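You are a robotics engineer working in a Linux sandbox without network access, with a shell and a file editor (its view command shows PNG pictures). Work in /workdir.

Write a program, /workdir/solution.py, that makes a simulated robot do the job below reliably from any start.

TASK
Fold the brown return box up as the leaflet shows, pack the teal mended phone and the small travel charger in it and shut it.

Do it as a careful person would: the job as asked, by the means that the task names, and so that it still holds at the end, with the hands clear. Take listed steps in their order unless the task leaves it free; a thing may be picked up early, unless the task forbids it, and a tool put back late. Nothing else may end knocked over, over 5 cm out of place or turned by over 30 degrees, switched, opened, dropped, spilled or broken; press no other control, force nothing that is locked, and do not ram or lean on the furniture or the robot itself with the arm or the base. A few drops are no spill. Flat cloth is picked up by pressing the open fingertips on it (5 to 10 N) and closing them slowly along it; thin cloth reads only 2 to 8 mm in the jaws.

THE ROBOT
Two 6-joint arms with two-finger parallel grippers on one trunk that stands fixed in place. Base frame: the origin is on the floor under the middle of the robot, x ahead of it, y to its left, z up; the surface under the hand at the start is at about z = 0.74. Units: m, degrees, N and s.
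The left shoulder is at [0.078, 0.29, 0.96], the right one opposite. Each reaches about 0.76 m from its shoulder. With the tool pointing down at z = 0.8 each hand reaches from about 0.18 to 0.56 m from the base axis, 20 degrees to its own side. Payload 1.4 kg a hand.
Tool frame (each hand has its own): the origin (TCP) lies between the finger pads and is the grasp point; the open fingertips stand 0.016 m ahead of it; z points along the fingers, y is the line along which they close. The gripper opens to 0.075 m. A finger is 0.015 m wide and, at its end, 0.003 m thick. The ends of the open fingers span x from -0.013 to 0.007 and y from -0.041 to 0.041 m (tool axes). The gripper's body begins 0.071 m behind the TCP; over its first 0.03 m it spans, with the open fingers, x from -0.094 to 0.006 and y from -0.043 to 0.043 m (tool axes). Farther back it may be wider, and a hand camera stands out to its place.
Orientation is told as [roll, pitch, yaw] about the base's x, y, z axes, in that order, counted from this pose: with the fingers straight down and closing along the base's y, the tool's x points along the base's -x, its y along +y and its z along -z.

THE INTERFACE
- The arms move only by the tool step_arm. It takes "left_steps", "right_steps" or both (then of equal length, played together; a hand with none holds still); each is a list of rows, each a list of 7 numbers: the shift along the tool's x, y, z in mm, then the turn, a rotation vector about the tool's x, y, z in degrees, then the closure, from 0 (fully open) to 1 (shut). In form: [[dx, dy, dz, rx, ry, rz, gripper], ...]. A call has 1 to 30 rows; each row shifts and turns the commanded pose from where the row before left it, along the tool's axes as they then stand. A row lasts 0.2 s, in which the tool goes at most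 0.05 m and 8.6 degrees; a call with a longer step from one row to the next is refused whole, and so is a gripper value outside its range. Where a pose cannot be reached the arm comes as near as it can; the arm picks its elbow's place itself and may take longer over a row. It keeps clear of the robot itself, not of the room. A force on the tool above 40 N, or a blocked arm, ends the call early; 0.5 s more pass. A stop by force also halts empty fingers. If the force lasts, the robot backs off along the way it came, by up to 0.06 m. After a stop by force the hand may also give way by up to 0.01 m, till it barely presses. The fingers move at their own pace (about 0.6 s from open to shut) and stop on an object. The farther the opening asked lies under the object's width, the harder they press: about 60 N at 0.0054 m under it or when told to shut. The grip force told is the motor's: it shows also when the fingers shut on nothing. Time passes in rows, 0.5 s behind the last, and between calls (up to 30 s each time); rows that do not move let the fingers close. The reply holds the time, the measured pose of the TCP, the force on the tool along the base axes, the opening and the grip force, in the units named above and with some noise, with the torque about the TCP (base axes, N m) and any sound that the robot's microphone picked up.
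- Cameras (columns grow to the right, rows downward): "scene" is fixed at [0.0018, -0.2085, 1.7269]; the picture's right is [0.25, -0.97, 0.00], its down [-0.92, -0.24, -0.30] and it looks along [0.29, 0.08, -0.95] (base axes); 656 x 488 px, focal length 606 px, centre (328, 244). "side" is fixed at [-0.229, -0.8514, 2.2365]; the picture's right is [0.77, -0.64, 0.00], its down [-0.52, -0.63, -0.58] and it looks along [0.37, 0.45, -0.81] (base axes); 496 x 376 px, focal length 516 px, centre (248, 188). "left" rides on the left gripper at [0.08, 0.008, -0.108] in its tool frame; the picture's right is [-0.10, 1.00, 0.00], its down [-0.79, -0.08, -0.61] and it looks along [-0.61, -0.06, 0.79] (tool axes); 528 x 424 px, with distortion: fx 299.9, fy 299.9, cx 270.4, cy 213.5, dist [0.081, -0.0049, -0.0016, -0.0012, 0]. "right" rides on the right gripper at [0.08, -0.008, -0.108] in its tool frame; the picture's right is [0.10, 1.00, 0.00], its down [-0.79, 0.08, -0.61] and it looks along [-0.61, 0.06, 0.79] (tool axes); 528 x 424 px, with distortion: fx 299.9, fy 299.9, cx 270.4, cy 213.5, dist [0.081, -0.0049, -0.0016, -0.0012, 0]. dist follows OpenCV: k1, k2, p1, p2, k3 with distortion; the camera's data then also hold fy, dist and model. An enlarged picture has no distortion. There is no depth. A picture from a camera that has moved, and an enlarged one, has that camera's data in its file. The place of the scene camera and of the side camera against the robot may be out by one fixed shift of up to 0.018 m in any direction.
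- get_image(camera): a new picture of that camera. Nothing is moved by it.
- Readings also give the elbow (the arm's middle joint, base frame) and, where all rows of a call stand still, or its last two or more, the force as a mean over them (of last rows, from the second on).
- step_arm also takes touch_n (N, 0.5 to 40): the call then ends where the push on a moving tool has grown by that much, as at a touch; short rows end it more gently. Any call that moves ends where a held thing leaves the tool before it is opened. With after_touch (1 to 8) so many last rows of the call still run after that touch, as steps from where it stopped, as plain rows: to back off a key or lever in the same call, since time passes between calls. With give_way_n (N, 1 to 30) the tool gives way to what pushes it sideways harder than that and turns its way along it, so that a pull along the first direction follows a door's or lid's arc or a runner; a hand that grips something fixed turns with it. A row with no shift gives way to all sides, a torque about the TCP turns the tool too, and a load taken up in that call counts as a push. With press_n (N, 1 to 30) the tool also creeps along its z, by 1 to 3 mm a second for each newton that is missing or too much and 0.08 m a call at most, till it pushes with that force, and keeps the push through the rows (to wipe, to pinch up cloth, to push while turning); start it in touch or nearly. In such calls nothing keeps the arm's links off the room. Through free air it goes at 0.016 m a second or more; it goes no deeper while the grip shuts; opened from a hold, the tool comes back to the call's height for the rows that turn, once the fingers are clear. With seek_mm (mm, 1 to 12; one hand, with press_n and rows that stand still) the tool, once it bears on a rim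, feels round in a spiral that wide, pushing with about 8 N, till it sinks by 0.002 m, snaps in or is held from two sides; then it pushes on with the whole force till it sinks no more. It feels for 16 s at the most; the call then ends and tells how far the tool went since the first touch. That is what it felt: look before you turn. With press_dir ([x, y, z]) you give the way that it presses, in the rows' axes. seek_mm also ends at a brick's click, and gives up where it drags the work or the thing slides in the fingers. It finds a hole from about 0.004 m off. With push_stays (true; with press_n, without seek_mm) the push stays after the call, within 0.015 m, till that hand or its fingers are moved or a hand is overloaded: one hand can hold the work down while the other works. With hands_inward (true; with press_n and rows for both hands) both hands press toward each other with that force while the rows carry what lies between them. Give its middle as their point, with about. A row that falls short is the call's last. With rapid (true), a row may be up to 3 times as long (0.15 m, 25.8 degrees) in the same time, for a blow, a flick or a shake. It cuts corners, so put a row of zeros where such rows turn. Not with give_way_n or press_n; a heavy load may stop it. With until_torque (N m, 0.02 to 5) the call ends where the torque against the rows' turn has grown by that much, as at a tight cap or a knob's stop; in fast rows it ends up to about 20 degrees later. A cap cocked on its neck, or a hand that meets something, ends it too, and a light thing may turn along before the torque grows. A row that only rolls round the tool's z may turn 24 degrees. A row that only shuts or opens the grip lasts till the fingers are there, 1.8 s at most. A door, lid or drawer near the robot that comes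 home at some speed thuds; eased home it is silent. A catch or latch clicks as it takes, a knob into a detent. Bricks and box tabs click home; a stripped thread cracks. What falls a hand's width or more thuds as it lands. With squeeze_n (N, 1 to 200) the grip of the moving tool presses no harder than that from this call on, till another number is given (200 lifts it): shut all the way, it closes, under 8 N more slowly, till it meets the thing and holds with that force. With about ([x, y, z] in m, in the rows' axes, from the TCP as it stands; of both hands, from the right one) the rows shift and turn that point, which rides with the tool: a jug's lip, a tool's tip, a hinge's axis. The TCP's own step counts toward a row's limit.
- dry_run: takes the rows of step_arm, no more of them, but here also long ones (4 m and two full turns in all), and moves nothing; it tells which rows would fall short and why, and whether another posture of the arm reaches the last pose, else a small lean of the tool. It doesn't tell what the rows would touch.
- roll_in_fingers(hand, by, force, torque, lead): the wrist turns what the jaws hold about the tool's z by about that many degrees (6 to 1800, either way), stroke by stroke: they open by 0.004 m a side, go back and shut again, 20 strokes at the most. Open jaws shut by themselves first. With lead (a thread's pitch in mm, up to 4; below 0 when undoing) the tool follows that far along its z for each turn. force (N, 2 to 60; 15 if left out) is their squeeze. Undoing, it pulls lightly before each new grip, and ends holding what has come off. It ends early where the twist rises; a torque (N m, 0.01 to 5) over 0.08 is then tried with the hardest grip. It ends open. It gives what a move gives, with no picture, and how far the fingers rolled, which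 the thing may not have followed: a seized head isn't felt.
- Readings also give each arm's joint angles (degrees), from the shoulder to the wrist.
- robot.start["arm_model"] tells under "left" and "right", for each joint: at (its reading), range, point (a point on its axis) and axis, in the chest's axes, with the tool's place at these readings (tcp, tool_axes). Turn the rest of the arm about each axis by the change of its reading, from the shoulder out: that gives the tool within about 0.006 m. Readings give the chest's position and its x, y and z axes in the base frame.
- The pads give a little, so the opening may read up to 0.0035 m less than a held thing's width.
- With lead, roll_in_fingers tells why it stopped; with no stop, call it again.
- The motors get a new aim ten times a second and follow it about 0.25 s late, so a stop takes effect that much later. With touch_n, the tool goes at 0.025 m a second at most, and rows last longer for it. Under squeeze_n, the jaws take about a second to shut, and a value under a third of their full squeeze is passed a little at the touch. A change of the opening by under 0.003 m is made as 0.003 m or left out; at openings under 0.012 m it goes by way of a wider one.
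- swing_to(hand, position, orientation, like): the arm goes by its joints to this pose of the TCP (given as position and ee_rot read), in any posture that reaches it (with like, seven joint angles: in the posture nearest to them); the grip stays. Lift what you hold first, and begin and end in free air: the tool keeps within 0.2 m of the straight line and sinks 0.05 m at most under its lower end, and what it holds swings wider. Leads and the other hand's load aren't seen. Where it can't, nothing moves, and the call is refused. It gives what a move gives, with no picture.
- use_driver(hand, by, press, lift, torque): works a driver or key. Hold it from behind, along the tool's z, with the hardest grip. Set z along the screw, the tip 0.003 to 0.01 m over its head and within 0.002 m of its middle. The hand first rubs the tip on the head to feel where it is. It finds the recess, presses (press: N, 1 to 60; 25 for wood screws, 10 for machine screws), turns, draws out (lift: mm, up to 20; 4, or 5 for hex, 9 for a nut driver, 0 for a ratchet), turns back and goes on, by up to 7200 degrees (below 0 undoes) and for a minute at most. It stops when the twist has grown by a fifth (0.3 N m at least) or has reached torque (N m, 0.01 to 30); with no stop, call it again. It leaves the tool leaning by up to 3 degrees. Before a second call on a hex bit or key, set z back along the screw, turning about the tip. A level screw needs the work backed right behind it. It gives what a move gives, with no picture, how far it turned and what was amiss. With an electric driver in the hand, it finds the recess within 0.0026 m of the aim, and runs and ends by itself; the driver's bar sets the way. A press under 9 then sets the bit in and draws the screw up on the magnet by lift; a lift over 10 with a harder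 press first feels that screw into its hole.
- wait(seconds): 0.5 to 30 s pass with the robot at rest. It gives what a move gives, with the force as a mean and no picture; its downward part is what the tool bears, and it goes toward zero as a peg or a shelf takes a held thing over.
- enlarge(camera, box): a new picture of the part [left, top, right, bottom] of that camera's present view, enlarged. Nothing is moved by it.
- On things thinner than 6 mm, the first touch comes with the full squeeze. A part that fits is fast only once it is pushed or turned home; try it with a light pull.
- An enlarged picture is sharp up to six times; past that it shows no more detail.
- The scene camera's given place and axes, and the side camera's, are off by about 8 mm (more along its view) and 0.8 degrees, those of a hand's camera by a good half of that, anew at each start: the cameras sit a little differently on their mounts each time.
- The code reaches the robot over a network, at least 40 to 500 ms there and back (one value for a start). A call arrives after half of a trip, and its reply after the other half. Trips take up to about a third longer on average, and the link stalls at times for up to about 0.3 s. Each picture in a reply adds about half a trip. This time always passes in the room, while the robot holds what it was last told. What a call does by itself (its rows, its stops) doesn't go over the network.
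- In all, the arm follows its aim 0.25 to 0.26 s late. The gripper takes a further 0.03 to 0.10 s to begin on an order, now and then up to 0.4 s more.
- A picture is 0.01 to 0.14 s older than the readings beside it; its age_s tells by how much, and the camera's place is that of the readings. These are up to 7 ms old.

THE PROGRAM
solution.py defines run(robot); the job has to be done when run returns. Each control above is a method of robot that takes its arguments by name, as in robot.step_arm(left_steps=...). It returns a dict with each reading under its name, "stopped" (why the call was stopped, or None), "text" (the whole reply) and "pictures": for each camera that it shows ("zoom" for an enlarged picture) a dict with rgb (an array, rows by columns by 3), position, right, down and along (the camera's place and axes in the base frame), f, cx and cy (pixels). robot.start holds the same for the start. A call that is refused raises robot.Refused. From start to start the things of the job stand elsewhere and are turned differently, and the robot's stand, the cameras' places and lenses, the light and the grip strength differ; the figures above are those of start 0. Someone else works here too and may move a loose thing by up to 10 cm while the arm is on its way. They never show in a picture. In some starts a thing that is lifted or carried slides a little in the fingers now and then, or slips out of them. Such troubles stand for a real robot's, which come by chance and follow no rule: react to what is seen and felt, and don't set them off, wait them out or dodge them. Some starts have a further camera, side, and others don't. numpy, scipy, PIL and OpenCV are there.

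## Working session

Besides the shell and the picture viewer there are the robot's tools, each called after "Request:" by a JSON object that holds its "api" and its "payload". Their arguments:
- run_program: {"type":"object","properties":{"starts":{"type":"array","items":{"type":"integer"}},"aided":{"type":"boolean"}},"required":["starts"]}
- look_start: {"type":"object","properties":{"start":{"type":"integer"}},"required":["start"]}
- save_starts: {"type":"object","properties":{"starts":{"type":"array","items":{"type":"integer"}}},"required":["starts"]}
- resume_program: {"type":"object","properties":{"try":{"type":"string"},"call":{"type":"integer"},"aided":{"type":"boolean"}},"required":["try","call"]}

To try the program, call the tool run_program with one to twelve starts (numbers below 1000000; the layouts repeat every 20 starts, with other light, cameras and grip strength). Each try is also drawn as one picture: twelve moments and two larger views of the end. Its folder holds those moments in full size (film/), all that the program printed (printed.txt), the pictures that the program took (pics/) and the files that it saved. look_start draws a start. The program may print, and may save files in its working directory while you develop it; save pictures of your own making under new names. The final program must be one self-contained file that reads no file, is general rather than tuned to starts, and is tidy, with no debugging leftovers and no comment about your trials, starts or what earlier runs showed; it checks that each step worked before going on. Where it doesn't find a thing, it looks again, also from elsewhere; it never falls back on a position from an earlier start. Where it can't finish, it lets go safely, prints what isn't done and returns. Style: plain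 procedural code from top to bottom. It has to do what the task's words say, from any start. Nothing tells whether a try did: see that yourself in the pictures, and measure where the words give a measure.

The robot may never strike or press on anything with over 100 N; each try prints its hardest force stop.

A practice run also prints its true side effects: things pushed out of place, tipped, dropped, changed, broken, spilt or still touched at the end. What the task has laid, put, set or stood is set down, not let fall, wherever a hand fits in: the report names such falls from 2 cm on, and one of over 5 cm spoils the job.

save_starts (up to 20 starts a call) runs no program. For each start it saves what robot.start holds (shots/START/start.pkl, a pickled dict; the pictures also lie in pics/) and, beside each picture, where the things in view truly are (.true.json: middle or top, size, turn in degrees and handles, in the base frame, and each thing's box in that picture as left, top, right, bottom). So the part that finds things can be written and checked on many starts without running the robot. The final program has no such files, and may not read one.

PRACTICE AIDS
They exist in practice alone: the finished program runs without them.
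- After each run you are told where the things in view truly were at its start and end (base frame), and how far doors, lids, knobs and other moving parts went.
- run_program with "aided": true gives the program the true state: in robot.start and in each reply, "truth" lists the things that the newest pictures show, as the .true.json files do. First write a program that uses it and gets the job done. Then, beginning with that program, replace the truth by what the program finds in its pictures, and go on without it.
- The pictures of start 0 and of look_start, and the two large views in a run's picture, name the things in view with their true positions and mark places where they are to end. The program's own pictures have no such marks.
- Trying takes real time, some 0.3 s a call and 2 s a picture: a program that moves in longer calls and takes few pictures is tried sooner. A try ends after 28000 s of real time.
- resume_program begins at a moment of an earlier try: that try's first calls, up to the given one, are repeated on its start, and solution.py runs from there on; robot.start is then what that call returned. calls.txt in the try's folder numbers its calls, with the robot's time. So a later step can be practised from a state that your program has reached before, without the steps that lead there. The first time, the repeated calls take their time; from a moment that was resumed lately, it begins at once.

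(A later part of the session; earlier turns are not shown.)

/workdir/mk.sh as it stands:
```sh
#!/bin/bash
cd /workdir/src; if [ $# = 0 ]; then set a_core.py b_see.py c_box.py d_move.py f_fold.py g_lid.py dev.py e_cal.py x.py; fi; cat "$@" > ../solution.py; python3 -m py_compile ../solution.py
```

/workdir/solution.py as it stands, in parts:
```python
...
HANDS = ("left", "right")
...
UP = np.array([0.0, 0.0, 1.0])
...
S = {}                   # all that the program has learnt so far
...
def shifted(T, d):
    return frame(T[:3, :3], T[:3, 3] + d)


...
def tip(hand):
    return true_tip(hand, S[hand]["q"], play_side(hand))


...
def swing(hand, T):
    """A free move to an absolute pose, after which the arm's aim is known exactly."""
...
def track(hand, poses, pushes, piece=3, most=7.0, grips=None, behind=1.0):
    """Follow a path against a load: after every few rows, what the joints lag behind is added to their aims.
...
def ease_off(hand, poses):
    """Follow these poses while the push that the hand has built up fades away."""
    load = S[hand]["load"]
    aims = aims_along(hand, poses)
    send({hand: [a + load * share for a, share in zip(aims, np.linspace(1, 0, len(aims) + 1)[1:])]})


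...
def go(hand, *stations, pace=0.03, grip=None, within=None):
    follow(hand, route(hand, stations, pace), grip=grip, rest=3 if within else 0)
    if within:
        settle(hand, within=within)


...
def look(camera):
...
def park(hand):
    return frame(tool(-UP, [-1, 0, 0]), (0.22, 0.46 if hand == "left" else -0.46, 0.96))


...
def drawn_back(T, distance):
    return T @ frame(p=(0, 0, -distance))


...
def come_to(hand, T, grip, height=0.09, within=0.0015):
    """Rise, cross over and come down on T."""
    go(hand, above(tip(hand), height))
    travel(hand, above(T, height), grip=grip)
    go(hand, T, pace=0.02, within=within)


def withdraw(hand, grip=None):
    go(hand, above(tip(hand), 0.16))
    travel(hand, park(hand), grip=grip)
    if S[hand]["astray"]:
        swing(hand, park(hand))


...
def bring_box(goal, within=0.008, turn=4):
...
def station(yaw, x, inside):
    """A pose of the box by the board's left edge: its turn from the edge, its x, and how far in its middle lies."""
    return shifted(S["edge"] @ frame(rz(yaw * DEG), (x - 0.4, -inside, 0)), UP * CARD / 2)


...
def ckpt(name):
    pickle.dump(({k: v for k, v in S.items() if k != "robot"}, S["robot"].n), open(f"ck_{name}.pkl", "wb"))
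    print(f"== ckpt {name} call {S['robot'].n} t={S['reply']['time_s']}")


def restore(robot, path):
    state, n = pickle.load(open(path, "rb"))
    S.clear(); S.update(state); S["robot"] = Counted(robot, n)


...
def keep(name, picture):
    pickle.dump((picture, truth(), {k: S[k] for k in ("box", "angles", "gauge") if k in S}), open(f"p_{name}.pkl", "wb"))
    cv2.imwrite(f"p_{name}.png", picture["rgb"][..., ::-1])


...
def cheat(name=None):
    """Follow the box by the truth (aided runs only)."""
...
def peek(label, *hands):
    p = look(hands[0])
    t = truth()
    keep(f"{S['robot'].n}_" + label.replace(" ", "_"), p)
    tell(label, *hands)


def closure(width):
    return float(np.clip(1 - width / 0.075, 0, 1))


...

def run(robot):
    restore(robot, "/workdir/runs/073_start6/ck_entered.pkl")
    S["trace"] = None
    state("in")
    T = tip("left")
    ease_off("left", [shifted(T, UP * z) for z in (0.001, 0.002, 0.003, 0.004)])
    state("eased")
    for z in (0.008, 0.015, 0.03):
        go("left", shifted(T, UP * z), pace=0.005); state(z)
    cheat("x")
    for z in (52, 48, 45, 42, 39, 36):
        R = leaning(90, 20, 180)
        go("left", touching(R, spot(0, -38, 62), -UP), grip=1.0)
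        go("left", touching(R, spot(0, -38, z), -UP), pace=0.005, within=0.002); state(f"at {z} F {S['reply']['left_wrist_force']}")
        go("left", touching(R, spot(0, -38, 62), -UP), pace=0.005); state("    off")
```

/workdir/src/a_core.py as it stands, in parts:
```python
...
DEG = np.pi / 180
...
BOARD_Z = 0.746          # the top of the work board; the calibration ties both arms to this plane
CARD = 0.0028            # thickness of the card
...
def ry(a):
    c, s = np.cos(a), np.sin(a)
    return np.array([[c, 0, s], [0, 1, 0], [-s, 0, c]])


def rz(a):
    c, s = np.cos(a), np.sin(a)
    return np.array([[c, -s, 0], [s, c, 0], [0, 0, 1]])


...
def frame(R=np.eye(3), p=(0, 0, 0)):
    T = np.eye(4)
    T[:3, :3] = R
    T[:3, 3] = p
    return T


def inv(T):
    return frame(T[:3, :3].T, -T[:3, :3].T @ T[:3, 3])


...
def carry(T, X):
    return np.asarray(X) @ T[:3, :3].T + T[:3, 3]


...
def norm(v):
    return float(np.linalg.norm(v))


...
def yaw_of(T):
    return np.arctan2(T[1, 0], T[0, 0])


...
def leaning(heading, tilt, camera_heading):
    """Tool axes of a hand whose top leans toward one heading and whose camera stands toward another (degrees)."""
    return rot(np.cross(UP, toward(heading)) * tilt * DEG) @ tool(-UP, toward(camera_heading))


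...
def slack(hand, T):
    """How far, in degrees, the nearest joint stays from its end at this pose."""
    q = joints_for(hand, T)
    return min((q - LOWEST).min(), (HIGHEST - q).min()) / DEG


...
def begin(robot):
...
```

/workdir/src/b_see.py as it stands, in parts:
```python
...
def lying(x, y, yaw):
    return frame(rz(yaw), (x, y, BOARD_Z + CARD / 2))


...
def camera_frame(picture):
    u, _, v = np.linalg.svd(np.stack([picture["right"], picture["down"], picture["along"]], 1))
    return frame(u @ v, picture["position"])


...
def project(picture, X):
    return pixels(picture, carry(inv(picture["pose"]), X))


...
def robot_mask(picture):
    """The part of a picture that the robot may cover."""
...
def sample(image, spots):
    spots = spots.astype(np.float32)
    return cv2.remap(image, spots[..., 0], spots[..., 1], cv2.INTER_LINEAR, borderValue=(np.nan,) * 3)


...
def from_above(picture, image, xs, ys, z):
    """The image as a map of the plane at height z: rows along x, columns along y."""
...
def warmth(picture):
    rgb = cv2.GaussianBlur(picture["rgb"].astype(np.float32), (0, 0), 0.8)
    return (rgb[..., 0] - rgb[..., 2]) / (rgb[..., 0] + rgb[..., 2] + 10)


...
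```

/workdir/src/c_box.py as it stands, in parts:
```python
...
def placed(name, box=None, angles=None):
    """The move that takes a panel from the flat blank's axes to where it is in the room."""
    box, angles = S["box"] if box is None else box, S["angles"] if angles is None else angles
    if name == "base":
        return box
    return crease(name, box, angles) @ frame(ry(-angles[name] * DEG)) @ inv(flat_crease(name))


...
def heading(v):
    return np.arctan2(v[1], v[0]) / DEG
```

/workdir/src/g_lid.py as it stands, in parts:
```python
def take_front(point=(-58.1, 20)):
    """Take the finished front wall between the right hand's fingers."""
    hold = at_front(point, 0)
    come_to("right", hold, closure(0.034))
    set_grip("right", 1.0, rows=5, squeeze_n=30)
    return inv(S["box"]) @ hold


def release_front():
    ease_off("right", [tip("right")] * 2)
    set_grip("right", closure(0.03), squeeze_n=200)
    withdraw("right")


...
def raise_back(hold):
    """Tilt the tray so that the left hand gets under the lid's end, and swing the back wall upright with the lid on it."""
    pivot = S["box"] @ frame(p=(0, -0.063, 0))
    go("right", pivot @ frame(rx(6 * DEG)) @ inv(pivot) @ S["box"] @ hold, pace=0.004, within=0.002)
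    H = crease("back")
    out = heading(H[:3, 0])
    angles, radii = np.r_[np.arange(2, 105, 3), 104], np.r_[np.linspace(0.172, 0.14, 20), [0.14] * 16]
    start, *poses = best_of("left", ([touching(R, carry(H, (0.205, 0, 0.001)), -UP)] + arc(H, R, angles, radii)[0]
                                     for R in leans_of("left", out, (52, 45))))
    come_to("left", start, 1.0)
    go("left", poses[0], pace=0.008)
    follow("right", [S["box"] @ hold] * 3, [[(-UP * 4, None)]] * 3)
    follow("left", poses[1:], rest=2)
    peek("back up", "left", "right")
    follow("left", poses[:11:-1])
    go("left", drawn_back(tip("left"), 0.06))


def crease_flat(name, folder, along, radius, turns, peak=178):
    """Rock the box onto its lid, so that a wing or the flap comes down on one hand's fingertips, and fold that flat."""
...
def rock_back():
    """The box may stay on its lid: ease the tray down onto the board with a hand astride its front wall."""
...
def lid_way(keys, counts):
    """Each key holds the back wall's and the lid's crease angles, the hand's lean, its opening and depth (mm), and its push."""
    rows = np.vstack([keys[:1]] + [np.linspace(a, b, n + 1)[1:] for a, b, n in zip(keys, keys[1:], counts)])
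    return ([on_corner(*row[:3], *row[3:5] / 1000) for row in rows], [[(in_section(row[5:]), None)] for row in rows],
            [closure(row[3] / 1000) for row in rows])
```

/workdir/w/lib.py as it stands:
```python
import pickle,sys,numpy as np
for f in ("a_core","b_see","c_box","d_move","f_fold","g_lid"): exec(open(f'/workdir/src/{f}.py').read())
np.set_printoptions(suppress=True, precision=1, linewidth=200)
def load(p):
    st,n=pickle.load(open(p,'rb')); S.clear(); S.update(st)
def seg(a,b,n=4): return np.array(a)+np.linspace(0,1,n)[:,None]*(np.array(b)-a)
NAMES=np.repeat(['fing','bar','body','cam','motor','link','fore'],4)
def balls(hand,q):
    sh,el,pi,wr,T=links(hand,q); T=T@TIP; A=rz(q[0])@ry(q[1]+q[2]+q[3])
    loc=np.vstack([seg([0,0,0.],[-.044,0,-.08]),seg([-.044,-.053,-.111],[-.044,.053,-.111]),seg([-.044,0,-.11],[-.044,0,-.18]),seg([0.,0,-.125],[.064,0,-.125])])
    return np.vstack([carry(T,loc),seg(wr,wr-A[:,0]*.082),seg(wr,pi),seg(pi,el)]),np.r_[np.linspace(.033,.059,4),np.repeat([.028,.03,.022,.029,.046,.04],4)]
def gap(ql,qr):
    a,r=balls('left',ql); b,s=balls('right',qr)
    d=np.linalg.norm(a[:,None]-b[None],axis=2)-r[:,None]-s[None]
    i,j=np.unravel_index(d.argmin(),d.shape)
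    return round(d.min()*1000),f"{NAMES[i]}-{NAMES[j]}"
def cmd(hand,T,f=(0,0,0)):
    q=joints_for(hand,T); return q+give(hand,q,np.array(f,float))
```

View /workdir/w/m.png

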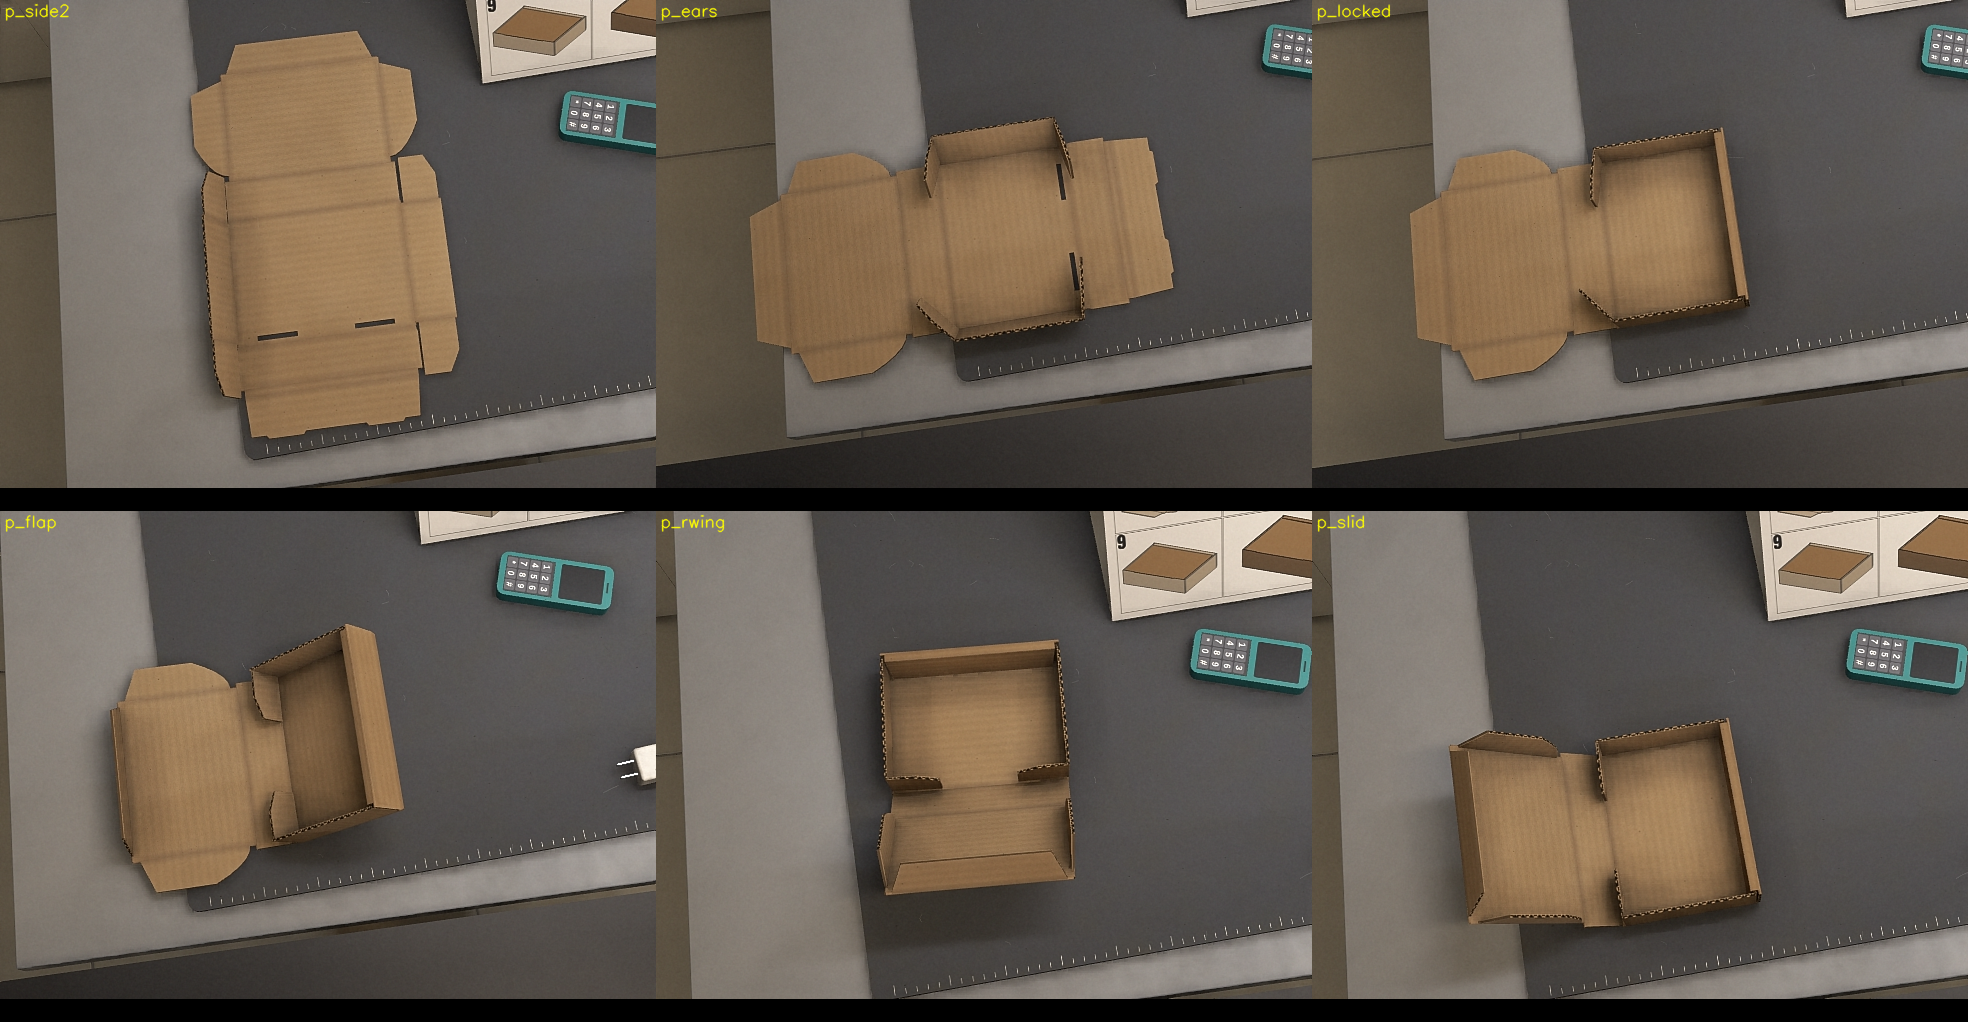

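```bash
cd /workdir && python3 - <<'EOF'
import pickle,glob
for f in sorted(glob.glob('runs/073_start6/p_7[01]*_tr.pkl')):
    p,t,s=pickle.load(open(f,'rb'))
    print(f[-12:], {k:v['now'] for k,v in t.items() if 'now' in v and ('lid' in k or 'back wall' in k or 'inner' in k)})
s=open('runs/069_start6/solution.py').read()
print(s[s.index('def run(robot)'):])
EOF
cat >> src/g_lid.py <<'EOF'


def shut_lid():
    """Swing the lid over with the left hand astride its corner; the front finger bends the flap in behind the front wall."""
    S["aside"] = 30
    take_front()
    poses, pushes, grips = lid_way([(30, 3, 52, 46, 14, 0, 0), (42, 5, 52, 46, 14, 0, 0), (70, 8, 52, 40, 14, -1.3, 0.5),
                                    (86, 10, 50, 28, 18, -2, -1), (89, 18, 40, 28, 23, -1.5, -3.5)], (3, 7, 5, 4))
    come_to("left", drawn_back(poses[0], 0.03), closure(0.046), 0.16)
    track("left", poses, pushes, grips=grips, most=3)
    release_front()
    ckpt("upright")
    S["trace"] = "left"; S["watch"] = ["back wall", "lid"]
    poses, pushes, grips = lid_way([(89, 18, 40, 28, 23, -1.5, -3.5), (89, 45, 6, 29, 23, -0.5, -3.5), (87, 70, -17, 26, 23, 1, -3.5),
                                    (87, 80, -17, 25, 23, 1.2, -3.5), (88, 86, -6, 28, 23, 0, -5), (90, 90, 10, 30, 23, -1, -8),
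                                    (90, 90, 10, 30, 23, -1, -14)], (7, 8, 3, 3, 3, 3))
    track("left", poses[1:], pushes[1:], grips=grips[1:], most=3)
    S["trace"] = None
    T = tip("left")
    ease_off("left", [shifted(T, UP * z) for z in (0.001, 0.001, 0.002, 0.003)])
    go("left", shifted(T, UP * 0.03), pace=0.006)
    peek("let go", "left")
    withdraw("left")
EOF
cat > src/x.py <<'EOF'


def run(robot):
    restore(robot, "/workdir/runs/058_start6/ck_back.pkl")
    S["trace"] = None
    for h in HANDS: swing(h, park(h))
    cheat("back")
    crease_flat("flap", "left", 0, 0.023, (0, -12, -24), 143)
    rock_back()
    cheat("flap")
    bring_box(station(86, 0.455, 0.13), 0.015, 6)
    crease_flat("left wing", "right", 0.008, 0.022, (0, 12, 24), 174)
    rock_back()
    cheat("lwing")
    crease_flat("right wing", "left", 0.008, 0.022, (0, 12, -12), 174)
    rock_back()
    cheat("rwing")
    bring_box(station(0, 0.355, 0.16), 0.015, 6)
    ckpt("home")
    keep("scene", look("scene"))
    shut_lid()
    cheat("shut")
EOF
./mk.sh
```

```text
p_701_tr.pkl {'lid flap': 95.0, 'inner wall': 89.4, 'lid': 83.3, 'right lid wing': 86.9, 'left lid wing': 86.9, 'back wall': 90.6}
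p_703_tr.pkl {'lid flap': 89.0, 'inner wall': 89.4, 'lid': 89.8, 'right lid wing': 86.9, 'left lid wing': 86.9, 'back wall': 87.4}
p_705_tr.pkl {'inner wall': 89.4, 'lid flap': 85.0, 'lid': 94.8, 'right lid wing': 87.2, 'back wall': 88.6, 'left lid wing': 87.2}
p_707_tr.pkl {'inner wall': 89.4, 'lid flap': 85.1, 'lid': 94.6, 'right lid wing': 87.2, 'back wall': 88.7, 'left lid wing': 87.2}
p_710_tr.pkl {'lid flap': 85.2, 'inner wall': 89.4, 'lid': 94.1, 'right lid wing': 87.1, 'back wall': 86.8, 'left lid wing': 87.1}
p_712_tr.pkl {'lid flap': 85.5, 'lid': 93.8, 'inner wall': 89.4, 'right lid wing': 87.1, 'back wall': 86.8, 'left lid wing': 87.1}
p_714_tr.pkl {'lid': 93.8, 'lid flap': 85.5, 'inner wall': 89.4, 'right lid wing': 87.1, 'back wall': 86.8, 'left lid wing': 87.1}
def run(robot):
    restore(robot, "/workdir/runs/058_start6/ck_back.pkl")
    S["trace"] = None
    for h in HANDS: swing(h, park(h))
    crease_flat("flap", "left", 0.0, 0.023, (0, -12, -24), 158)
    cheat("flap")
    if truth()["box"]["tilt"] > 5: rock_back(); cheat("back")
    bring_box(station(86, 0.455, 0.13), 0.015, 6)
    ckpt("turned")
    crease_flat("left wing", "right", 0.008, 0.022, (0, 12, 24), 163)
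    cheat("lwing")
    crease_flat("right wing", "left", 0.008, 0.022, (0, 12, -12), 163)
    cheat("rwing")
    bring_box(station(0, 0.355, 0.16), 0.015, 6)
    ckpt("home")
    shut_test()
```

Request:
{"api": "resume_program", "payload": {"try": "058_start6", "call": 485, "aided": true}}

```text
start 6: the program ran to its end; ended at 1007 s after 222 calls; force stops 0; side effects: none; picture: runs/075_start6/film.png
truly, at the start (base frame, m): brown return box middle [0.405, 0.143, 0.747], turned -92.0 degrees; teal mended phone middle [0.484, -0.181, 0.754], turned -107.0 degrees; brown return box inside top [0.407, 0.143, 0.749], turned -92.0 degrees; small travel charger middle [0.29, -0.237, 0.757], turned 96.0 degrees; brown return box left front ear middle [0.327, 0.247, 0.747], turned to -0.0 degrees (shut 90.0, open 0.0); brown return box left side middle [0.409, 0.244, 0.747], turned to -0.0 degrees (shut 90.0, open 0.0); brown return box inner wall middle [0.278, 0.148, 0.747], turned to 0.0 degrees (shut 90.0, open 0.0); brown return box left back ear middle [0.489, 0.241, 0.747], turned to 0.0 degrees (shut 90.0, open 0.0); brown return box wall top middle [0.301, 0.147, 0.747], turned to 0.0 degrees (shut 90.0, open 0.0); brown return box front wall middle [0.324, 0.146, 0.747], turned to -0.0 degrees (shut 90.0, open 0.0)
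truly, at the end (base frame, m): brown return box middle [0.361, 0.027, 0.747], turned -12.0 degrees; teal mended phone middle [0.484, -0.181, 0.754], turned -107.0 degrees; brown return box inside top [0.362, 0.029, 0.749], turned -12.0 degrees; small travel charger middle [0.29, -0.237, 0.757], turned 96.0 degrees; brown return box left lid wing middle [0.303, 0.121, 0.835], turned to 93.4 degrees (shut 90.0, open 0.0); brown return box lid flap middle [0.38, 0.118, 0.901], turned to 26.1 degrees (shut 90.0, open 0.0); brown return box lid middle [0.381, 0.119, 0.831], turned to 41.7 degrees (shut 90.0, open 0.0); brown return box left back ear middle [0.315, 0.097, 0.767], turned to 88.3 degrees (shut 90.0, open 0.0); brown return box back wall middle [0.377, 0.101, 0.761], turned to 43.9 degrees (shut 90.0, open 0.0)
truly, parts that move: brown return box left front ear turns from 90 (shut) to 0 (open) degrees: -0 at the start, -0 to 89.5 on the way, 89.5 at the end; brown return box left side turns from 90 (shut) to 0 (open) degrees: -0 at the start, -0 to 89.3 on the way, 89.2 at the end; brown return box inner wall turns from 90 (shut) to 0 (open) degrees: 0 at the start, 0 to 89.4 on the way, 89.2 at the end; brown return box left back ear turns from 90 (shut) to 0 (open) degrees: 0 at the start, 0 to 90.1 on the way, 88.3 at the end; brown return box wall top turns from 90 (shut) to 0 (open) degrees: 0 at the start, 0 to 91.3 on the way, 89.8 at the end; brown return box front wall turns from 90 (shut) to 0 (open) degrees: -0 at the start, -0 to 89.4 on the way, 89.2 at the end; brown return box lid flap turns from 90 (shut) to 0 (open) degrees: 1.4 at the start, -2 to 143.5 on the way, 26.1 at the end; brown return box left lid wing turns from 90 (shut) to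 0 (open) degrees: 1.3 at the start, 1.3 to 171.9 on the way, 93.4 at the end
p 76, back 39, Rwing 2, Rback ear 88, Lback ear 89, Lside 89, Rside 89, top 91, inner 88, front 89 
left wing peak rtip [-55.9 167.1   2.6] w 0.0 F [ 0.5 -0.4  4.9] box [0.434, 0.089, 0.792] 89.0 tilt 43 | Lwing 172, lid 4, flap 76, back 39, Rwing 2, Lback ear 89, Rback ear 88, Lside 89, Rside 89, top 91, inner 88, front 89 
lwing box [0.45, 0.088, 0.747] 89.0 tilt 0 | Rwing 2, flap 76, Rback ear 88, lid 5, Rside 89 
rocked ltip [ 99.8 167.4  -1.1] w 0.0 F [ 0.9  1.  -0.1] rtip [-10.9 156.3  -4.8] w 0.0 F [-0.6 -5.2 26.6] box [0.432, 0.086, 0.794] 89.0 tilt 44 | lid 5, Rwing 18, flap 76, Lwing 94, back 39, Lback ear 89, Rback ear 88, Rside 89, Lside 89, top 91, inner 88, front 89 
right wing peak ltip [ 54.9 170.9   5. ] w 0.0 F [-0.9 -0.5  5.3] box [0.432, 0.087, 0.794] 89.0 tilt 44 | Rwing 166, lid 5, flap 76, Lwing 94, back 39, Lback ear 89, Rback ear 88, Rside 89, Lside 89, top 91, inner 88, front 89 
rwing box [0.451, 0.087, 0.747] 89.0 tilt 0 | Rwing 90, flap 76, Rback ear 88, lid 5, Rside 89 
slide left 24 24 [81.8 -5.  22. ]
off [-2.4 -0.2 -0.4]
slid box [0.352, 0.051, 0.747] 3.0 tilt 0 | flap 76, Lwing 94, lid 5, Rwing 90, Lback ear 89, back 39, Rback ear 88 
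== ckpt home call 659 t=948.4
== ckpt upright call 683 t=984.3
w27 [ 19.6   2.8 121. ] [-0.4 -4.6 -5.2] F [-2.7  0.4  1.7] flap 91, lid 31, Rwing 90, Lwing 94, back 91
w28 [ 18.8 -10.6 110.4] [-1.2 -1.1 -2.4] F [-1.   1.1  1.8] flap 91, lid 40, Rwing 90, Lwing 94, back 91
w28 [ 19.  -20.8  99.1] [-1.  -0.6 -0.5] F [-3.   2.1  1.9] flap 90, lid 48, Rwing 90, Lwing 94, back 91
w27 [ 19.6 -28.3  85.5] [-0.4 -1.1 -1. ] F [-3.9  1.5  1. ] flap 90, lid 58, Rwing 90, Lwing 94, back 91
w24 [ 20.1 -32.4  70.5] [ 0.1 -0.2 -2.1] F [-1.6  2.4  1.7] flap 92, lid 68, Rwing 90, Lwing 94, back 90
w24 [ 19.7 -33.4  61.8] [-0.3  3.7  4.2] F [-1.4  1.1  1.9] flap 86, lid 75, Rwing 90, Lwing 94, back 89
w27 [ 19.9 -32.1  61.1] [-0.1  9.6 12.2] F [ 2.  -2.8  6.7] flap 80, lid 80, Rwing 90, Lwing 94, back 85
w31 [ 20.  -34.   63.9] [ 0.  10.7 20.5] F [ 1.1  1.7 16.3] flap 77, lid 80, Rwing 90, Lwing 94, back 85
w30 [ 21.1 -40.8  42.6] [ 1.1  3.8 -0.8] F [-0.1  1.1 17.2] lid 88, Rwing 90, Lwing 93, back 91
let go ltip [ 19.9 -38.9  69.7] w 30.5 F [-0.1  0.6 -1.3] box [0.35, 0.057, 0.747] 3.0 tilt 0 | flap 24, top 90, lid 76, inner 89, front 89, Rwing 90, Rside 89, Lwing 93, back 87, Rback ear 89, Lside 89, Lback ear 90 
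shut box [0.361, 0.027, 0.747] -12.0 tilt 0 | Lwing 93, flap 26, lid 42, Lback ear 88, back 44
```

```bash
cd /workdir && cat > w/t1.py <<'EOF'
exec(open('/workdir/w/lib.py').read())
load('/workdir/runs/075_start6/ck_home.pkl')
def oc(back, lid, lean, width, depth, aside, along=0.02):
    P = placed("lid", angles={"back": back, "lid": lid})
    rear = heading(S["box"][:3, 1])
    R = leaning(rear, lean, rear + 90) @ ry(-aside*DEG)
    across = S["box"][:3, :3] @ (0, np.cos(lean * DEG), -np.sin(lean * DEG))
    return frame(R, carry(P, (along, 0.215 - depth, -CARD / 2 - 0.0005)) - across * width / 2)
for x,y,yaw in ((.35,.0,0),(.35,.05,0),(.35,.12,0),(.35,.18,0),(.40,.05,0),(.40,.12,0),(.33,.05,10),(.33,.05,-10)):
    S["box"]=lying(x,y,yaw*DEG)
    for aside in (0,15,25):
        print(x,y,yaw,aside,[round(slack("left",oc(*k,aside,al))) for al in (0.02,0) for k in ((30,3,52,.046,.014),(89,18,20,.03,.022),(89,45,-8,.025,.022),(89,70,-32,.022,.022),(89,80,-40,.022,.022))], (-oc(89,80,-40,.022,.022,aside)[:3,2]*100))
EOF
python3 w/t1.py
```

```text
0.35 0.0 0 0 [32, 33, 2, -25, -29, 32, 36, 6, -26, -30] [ -0.  -64.3  76.6]
0.35 0.0 0 15 [33, 48, 22, -19, -23, 29, 45, 24, -20, -24] [-25.9 -62.1  74. ]
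0.35 0.0 0 25 [21, 42, 34, -5, -19, 16, 39, 34, -2, -20] [-42.3 -58.3  69.4]
0.35 0.05 0 0 [33, 33, 11, -25, -28, 33, 36, 14, -25, -29] [ -0.  -64.3  76.6]
0.35 0.05 0 15 [31, 43, 29, -1, -22, 31, 39, 30, 2, -13] [-25.9 -62.1  74. ]
0.35 0.05 0 25 [26, 36, 41, 13, 1, 22, 33, 41, 14, 2] [-42.3 -58.3  69.4]
0.35 0.12 0 0 [17, 32, 19, -2, -13, 19, 34, 21, 1, -8] [ -0.  -64.3  76.6]
0.35 0.12 0 15 [31, 38, 37, 17, 8, 31, 34, 38, 18, 9] [-25.9 -62.1  74. ]
0.35 0.12 0 25 [28, 30, 47, 29, 21, 28, 26, 44, 29, 21] [-42.3 -58.3  69.4]
0.35 0.18 0 0 [5, 29, 24, 10, 3, 7, 30, 26, 12, 6] [ -0.  -64.3  76.6]
0.35 0.18 0 15 [26, 36, 42, 28, 22, 26, 32, 42, 29, 22] [-25.9 -62.1  74. ]
0.35 0.18 0 25 [28, 28, 40, 41, 35, 29, 23, 36, 40, 34] [-42.3 -58.3  69.4]
0.4 0.05 0 0 [27, 27, 0, -23, -26, 30, 30, 6, -23, -27] [ -0.  -64.3  76.6]
0.4 0.05 0 15 [31, 49, 25, -15, -19, 31, 49, 27, -8, -20] [-25.9 -62.1  74. ]
0.4 0.05 0 25 [32, 45, 39, 9, -13, 32, 42, 40, 11, -3] [-42.3 -58.3  69.4]
0.4 0.12 0 0 [12, 26, 12, -21, -24, 15, 28, 15, -9, -25] [ -0.  -64.3  76.6]
0.4 0.12 0 15 [31, 48, 34, 12, 2, 31, 44, 35, 15, 5] [-25.9 -62.1  74. ]
0.4 0.12 0 25 [29, 40, 47, 28, 19, 29, 36, 48, 29, 20] [-42.3 -58.3  69.4]
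0.33 0.05 10 0 [32, 40, 14, -27, -31, 32, 42, 15, -28, -31] [ 11.2 -63.3  76.6]
0.33 0.05 10 15 [19, 36, 27, -7, -27, 14, 33, 28, -5, -28] [-14.7 -65.6  74. ]
0.33 0.05 10 25 [7, 30, 36, 3, -12, 2, 27, 35, 4, -10] [-31.5 -64.7  69.4]
0.33 0.05 -10 0 [20, 30, 15, -13, -26, 22, 33, 17, -7, -27] [-11.2 -63.3  76.6]
0.33 0.05 -10 15 [30, 43, 34, 11, 1, 30, 39, 35, 13, 3] [-36.3 -56.7  74. ]
0.33 0.05 -10 25 [29, 35, 46, 25, 15, 29, 31, 47, 25, 16] [-51.7 -50.   69.4]
```

```bash
cd /workdir && cat > w/feat.py <<'EOF'
exec(open('/workdir/w/lib.py').read())
def cardness(p):
    rgb=p["rgb"].astype(np.float32)
    w=warmth(p)
    lum=cv2.GaussianBlur(np.log(rgb[...,0]+8),(0,0),1.0)
    hat=cv2.morphologyEx(lum,cv2.MORPH_BLACKHAT,cv2.getStructuringElement(cv2.MORPH_ELLIPSE,(9,9)))
    return w,hat
out=[]
for f in ("029_start6/p_ears","070_start6/p_rwing","075_start6/p_shut","073_start6/p_shut"):
    p,t,s=pickle.load(open(f'/workdir/runs/{f}.pkl','rb'))
    w,hat=cardness(p)
    c=project(p,s['box'][:3,3]).astype(int)
    sl=(slice(max(c[1]-150,0),max(c[1]-150,0)+300),slice(max(c[0]-170,0),max(c[0]-170,0)+300))
    row=[p["rgb"][...,::-1][sl]]+[np.repeat(np.uint8(np.clip(a,0,1)*255)[sl][...,None],3,2) for a in (w/0.5,hat/0.6)]
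    out.append(np.hstack([cv2.resize(r,(500,500),interpolation=cv2.INTER_CUBIC) for r in row]))
cv2.imwrite('/workdir/w/m.png',np.vstack(out))
EOF
python3 w/feat.py
```

```text
(no output)
```

View /workdir/w/m.png

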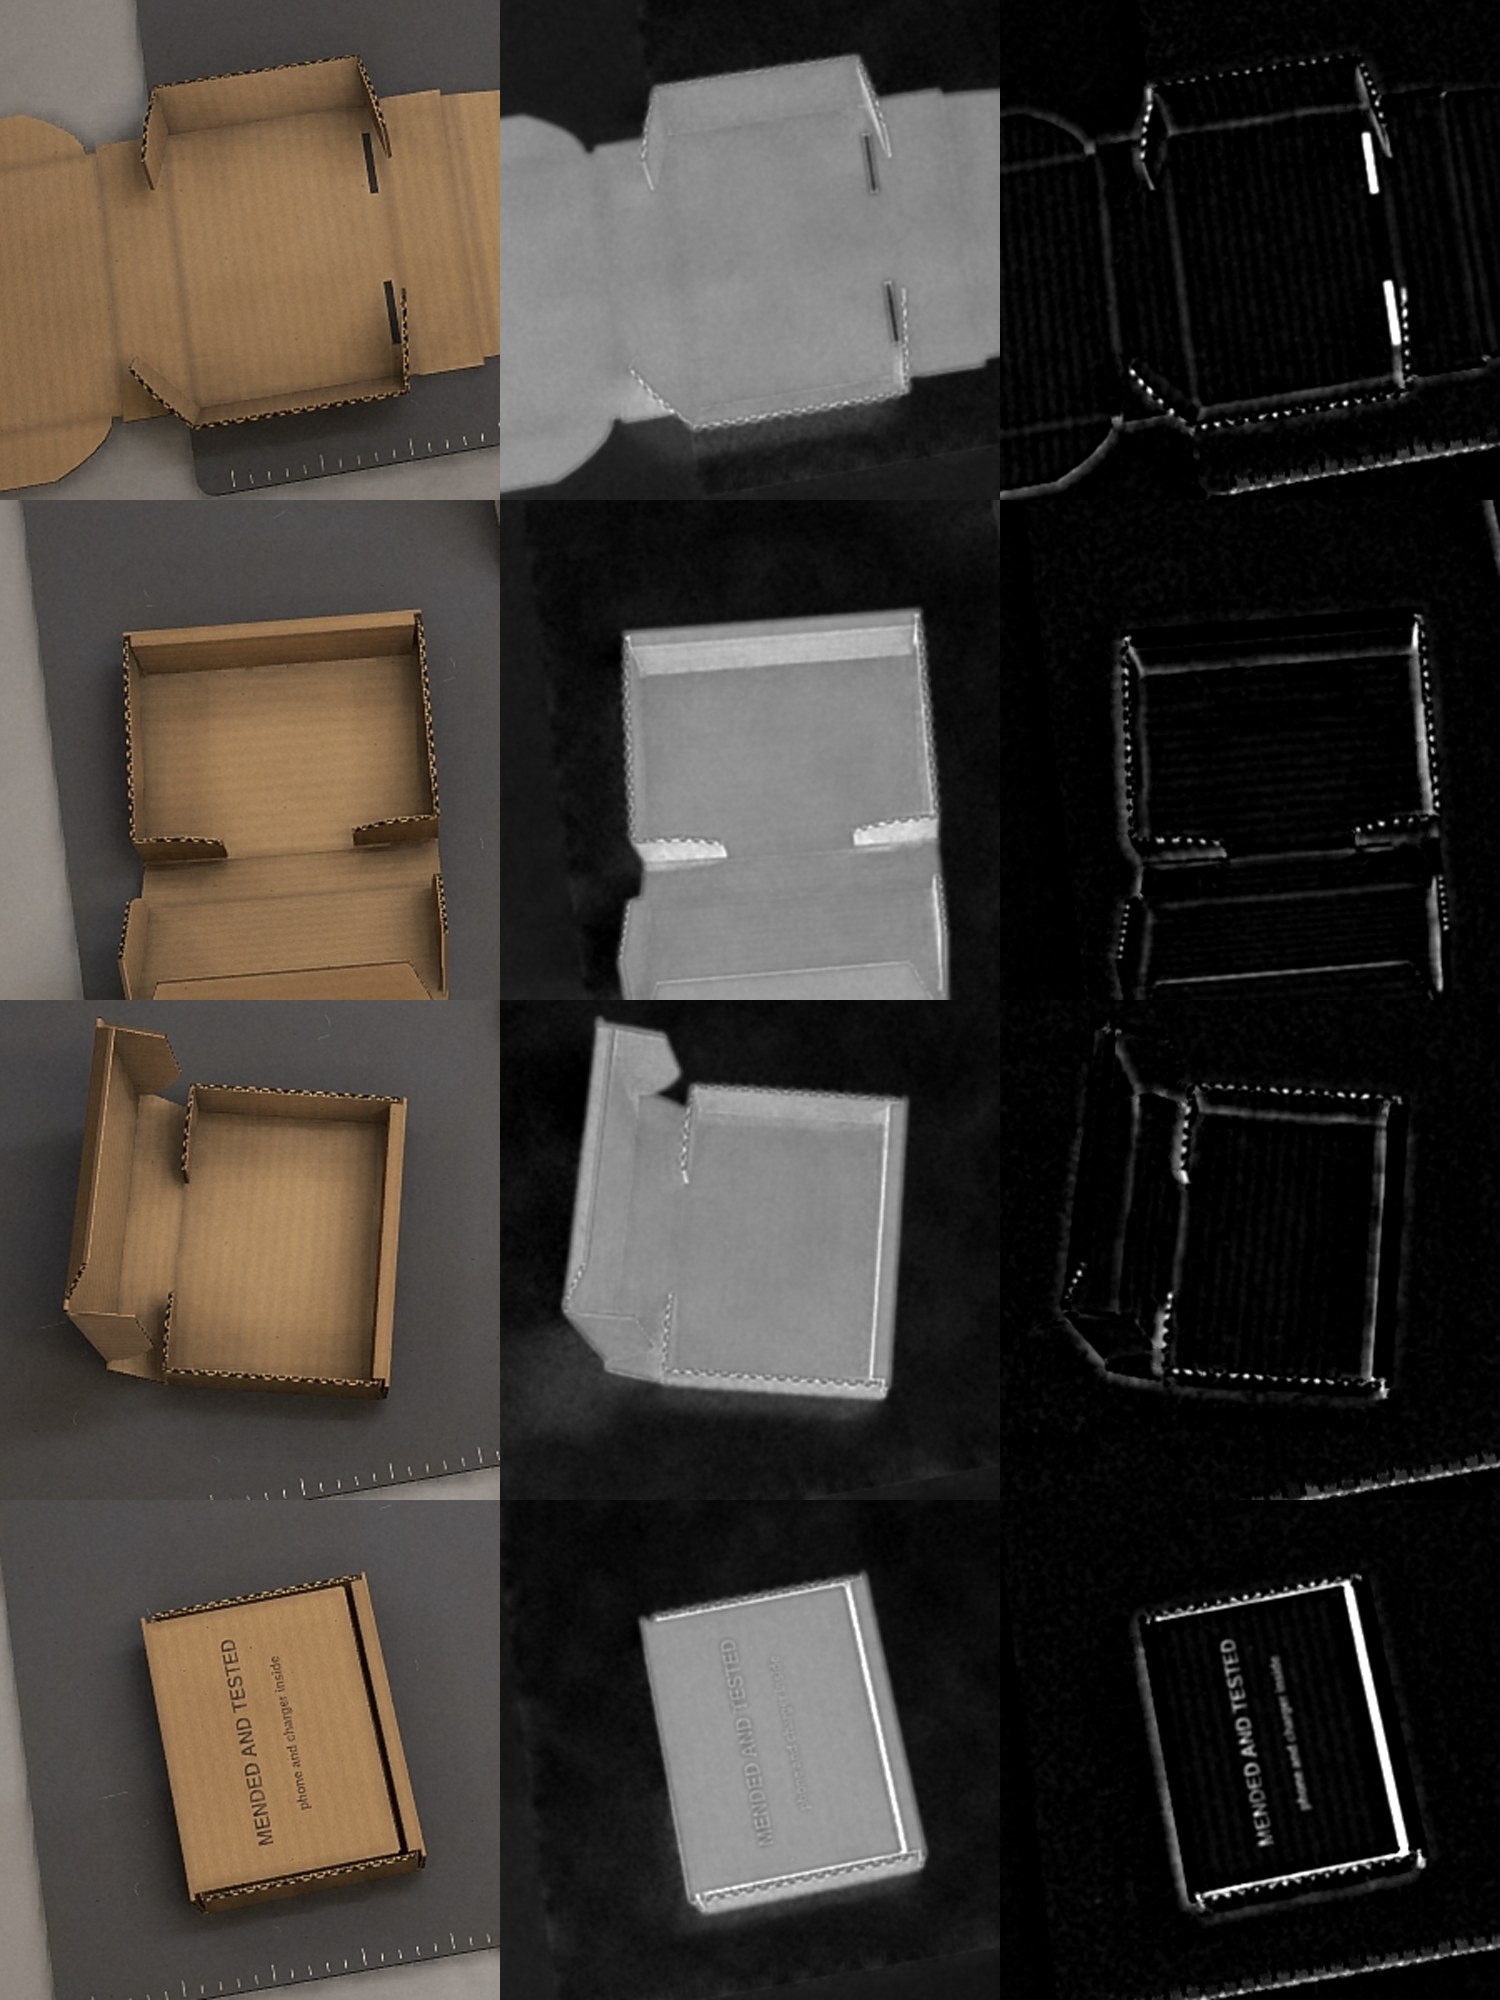

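```bash
cd /workdir && cat > src/h_things.py <<'EOF'


# ---------------------------------------------------------------- the phone and the charger

SIZES = {"phone": np.array([0.112, 0.046, 0.017]), "charger": np.array([0.045, 0.032, 0.023])}     # the charger without its prongs


def blobs(name, picture):
    """Patches on the table that look like the thing, as (misfit, pose on the board)."""
    rgb = cv2.GaussianBlur(picture["rgb"].astype(np.float32), (0, 0), 0.7)
    if name == "phone":
        image, levels = (rgb[..., 1] - rgb[..., 0]) / (rgb[..., 1] + rgb[..., 0] + 15), (0.1, 0.15, 0.21)
    else:
        image, levels = np.log(rgb.min(2) + 5), np.arange(3.9, 5.5, 0.15)
    image[picture["hidden"]] = np.nan
    size = SIZES[name]
    xs, ys = np.arange(0.1, 0.8, 0.001), np.arange(-0.55, 0.5, 0.001)
    view = from_above(picture, image, xs, ys, BOARD_Z + 0.7 * size[2])
    first, second = (cv2.MORPH_CLOSE, 9) if name == "phone" else (cv2.MORPH_OPEN, 9)
    for level in levels:
        mask = cv2.morphologyEx(np.uint8(view > level), first, np.ones((second, second), np.uint8))
        for contour in cv2.findContours(mask, cv2.RETR_LIST, cv2.CHAIN_APPROX_SIMPLE)[0]:
            (column, row), sides, angle = cv2.minAreaRect(contour)
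            off = np.abs(np.sort(sides)[::-1] - size[:2] * 1000 - 2)
            filled = cv2.contourArea(cv2.convexHull(contour) if name == "phone" else contour) / (sides[0] * sides[1] + 1)
            if off.max() < 16 and filled > 0.75 and cv2.contourArea(contour, True) < 0:
                yaw = (90 - angle if sides[0] > sides[1] else -angle) * DEG
                pose = frame(rz(yaw), (xs[0] + row / 1000, ys[0] + column / 1000, BOARD_Z))
                ring = sample(view, cv2.boxPoints(((column, row), (sides[0] + 18, sides[1] + 18), angle))[None])
                core = sample(view, cv2.boxPoints(((column, row), (sides[0] - 14, sides[1] - 14), angle))[None])
                contrast = np.nanmin(core) - np.nanmax(ring) if name == "charger" and np.isfinite(ring).any() else 1
                yield off.sum() / 20 + 3 * (1 - filled) - min(contrast, 1), pose


def find_thing(name, picture):
    found = sorted(blobs(name, picture), key=lambda pair: pair[0])
    if name == "charger" and "phone" in S:
        found = [pair for pair in found if (np.abs(inv(S["phone"]) @ pair[1])[:2, 3] > SIZES["phone"][:2] / 2).any()]
    S["dbg"] = found
    return found[0][1] if found and found[0][0] < 0.8 else None
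EOF
cat > w/t2.py <<'EOF'
exec(open('/workdir/w/lib.py').read()); exec(open('/workdir/src/h_things.py').read())
import json,time,warnings
warnings.simplefilter("ignore")
class R: pass
for s in range(20):
    r=R(); r.start=pickle.load(open(f'/workdir/shots/{s}/start.pkl','rb')); begin(r)
    o=f"{s}"
    for cam in ("scene","side","right"):
        if cam not in r.start["pictures"]: continue
        p=dict(r.start["pictures"][cam]); p["pose"]=camera_frame(p)
        if cam=="right": p["hand"]=cam
        p["hidden"]=robot_mask(p)
        th={t['name'].split()[-1]:t for t in json.load(open(f'/workdir/shots/{s}/pics/000_{cam}.true.json'))['things']}
        S.pop("phone",None)
        o+=f" |{cam}"
        for n in SIZES:
            t0=time.time(); T=find_thing(n,p)
            if T is None: o+=f" {n[0]}:none{'(vis)' if n in th else ''}"; continue
            S[n]=T
            if n not in th: o+=f" {n[0]}:EXTRA{T[:2,3]*1000}{S['dbg'][0][0]:.1f}"; continue
            t=th[n]; d=rz(-t['yaw']*DEG)@(T[:3,3]-t['centre'])*1000
            others=[a for a,U in S['dbg'] if norm(U[:3,3]-T[:3,3])>.03]
            o+=f" {n[0]}:{d[0]:.0f},{d[1]:.0f},{(yaw_of(T)/DEG-t['yaw']+90)%180-90:.0f}° m{S['dbg'][0][0]:.1f}"+(f"/{others[0]:.1f}" if others else "")
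    print(o)
print(time.time()-t0)
EOF
python3 w/t2.py
```

```text
0 |scene p:-10,17,0° m-0.5 c:-13,-16,-0° m-0.3/2.2 |side p:none(vis) c:-102,304,80° m0.8/1.4 |right p:none(vis) c:none(vis)
1 |scene p:8,4,-0° m-0.2 c:-17,-6,0° m-0.5/0.9 |side p:none(vis) c:-17,21,0° m-0.6/0.2 |right p:none(vis) c:12,13,0° m0.0/1.2
2 |scene p:6,19,-1° m0.0 c:2,17,-1° m-0.3/0.8 |side p:5,-10,6° m-0.2 c:0,3,-1° m-0.5/0.8 |right p:none(vis) c:none(vis)
3 |scene p:none(vis) c:none(vis) |side p:6,9,-1° m0.4 c:none(vis) |right p:-3,-3,0° m-0.8 c:-10,7,-0° m-0.4
4 |scene p:16,12,-0° m-0.3 c:13,-4,0° m-0.4/0.5 |side p:none(vis) c:-292,172,-63° m0.5/0.7 |right p:27,-11,2° m0.0 c:none(vis)
5 |scene p:6,9,-0° m-0.2 c:-15,-3,-1° m-0.5/0.7 |side p:none(vis) c:none(vis) |right p:none(vis) c:-14,188,-58° m0.6
6 |scene p:-7,10,-0° m-0.5 c:-9,-12,-6° m-0.6/1.1 |side p:none(vis) c:-22,-5,-4° m-0.6/2.4 |right p:none(vis) c:7,-13,-6° m-0.6
7 |scene p:none(vis) c:-20,2,-2° m0.2/0.9 |side p:none(vis) c:278,-67,34° m0.7/0.8 |right p:none(vis) c:none(vis)
8 |scene p:none(vis) c:-2,-4,-1° m-0.4/0.5 |side p:14,-9,-0° m-0.2 c:none(vis) |right p:none(vis) c:-5,-11,2° m-0.4/1.3
9 |scene p:14,-3,0° m-0.4 c:4,8,-1° m-0.3 |side p:none(vis) c:none(vis) |right p:none(vis) c:-2,42,2° m-0.5
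10 |scene p:14,-4,1° m-0.3 c:208,-49,-76° m0.6 |side p:12,7,1° m0.2 c:none(vis) |right p:none(vis) c:-11,-6,2° m-0.5/1.2
11 |scene p:-3,-12,-1° m-0.7 c:-4,-10,1° m-0.6/1.1 |side p:none(vis) c:382,-146,-86° m0.7/1.9 |right p:none(vis) c:none(vis)
12 |scene p:2,10,0° m-0.4 c:-19,2,-0° m-0.6/0.6 |side p:4,2,-1° m0.1 c:-3,15,-3° m-0.5/1.8 |right p:none(vis) c:none(vis)
13 |scene p:none(vis) c:23,-95,-85° m0.0/1.3 |side p:3,-4,0° m-0.1 c:-12,1,5° m-0.5 |right p:none(vis) c:-5,-8,1° m-0.5/1.2
14 |scene p:-5,13,1° m-0.5 c:4,-9,-0° m0.3/0.7 |side p:-12,9,0° m-0.0 c:-3,-4,-0° m0.5/0.6 |right p:none(vis) c:none(vis)
15 |scene p:none(vis) c:-78,11,65° m0.1/0.8 |side p:none(vis) c:-8,-8,-1° m-0.5/0.5 |right p:0,3,-2° m-0.5 c:-7,-0,-2° m-0.5/-0.0
16 |scene p:none(vis) c:-224,-415,49° m0.8/1.3 |side p:none(vis) c:-22,-3,4° m-0.6/2.2 |right p:none(vis) c:-13,-4,4° m0.0
17 |scene p:none(vis) c:-22,2,2° m-0.5/0.8 |side p:8,48,-1° m-0.3 c:-3,0,-0° m-0.4 |right p:none(vis) c:-31,-3,-1° m-0.5
18 |scene p:none(vis) c:none(vis) |side p:-3,14,1° m-0.3 c:-16,19,0° m-0.5/2.2 |right p:none(vis) c:-12,-5,3° m-0.3/1.4
19 |scene p:4,10,-1° m-0.6 c:3,-4,-1° m-0.5/0.8 |side p:-6,18,-0° m-0.5 c:8,6,-0° m-0.6/0.6 |right p:none(vis) c:none(vis)
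0.07445859909057617
```

```bash
cd /workdir && cat > w/t3.py <<'EOF'
exec(open('/workdir/w/lib.py').read()); exec(open('/workdir/src/h_things.py').read())
import json
out=[]
for s,cam in [(7,"scene"),(8,"scene"),(17,"scene"),(13,"scene"),(16,"scene"),(10,"right"),(13,"right"),(15,"right"),(16,"right"),(3,"right")]:
    p=pickle.load(open(f'/workdir/shots/{s}/start.pkl','rb'))["pictures"][cam]
    th={t['name'].split()[-1]:t for t in json.load(open(f'/workdir/shots/{s}/pics/000_{cam}.true.json'))['things']}
    col=[]
    rgb = cv2.GaussianBlur(p["rgb"].astype(np.float32), (0, 0), 0.7)
    for n,f in (("phone",(rgb[..., 1] - rgb[..., 0]) / (rgb[..., 1] + rgb[..., 0] + 15)/0.4),("charger",(np.log(rgb.min(2)+5)-3.5)/2)):
        if n not in th: col+= [np.zeros((190,190,3),np.uint8)]*2; continue
        x0,y0,x1,y1=th[n]['box']; c=((x0+x1)/2,(y0+y1)/2); h=int(max(x1-x0,y1-y0)*1.3)
        for im in (p["rgb"][...,::-1].copy(), np.repeat(np.uint8(np.clip(f,0,1)*255)[...,None],3,2)):
            col.append(cv2.resize(cv2.getRectSubPix(im,(h,h),c),(190,190),interpolation=cv2.INTER_CUBIC))
    out.append(np.vstack(col))
cv2.imwrite('/workdir/w/m.png',np.hstack(out))
EOF
python3 w/t3.py
```

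```text
Traceback (most recent call last):
  File "/workdir/w/t3.py", line 11, in <module>
    x0,y0,x1,y1=th[n]['box']; c=((x0+x1)/2,(y0+y1)/2); h=int(max(x1-x0,y1-y0)*1.3)
                ~~~~~^^^^^^^
KeyError: 'box'
```

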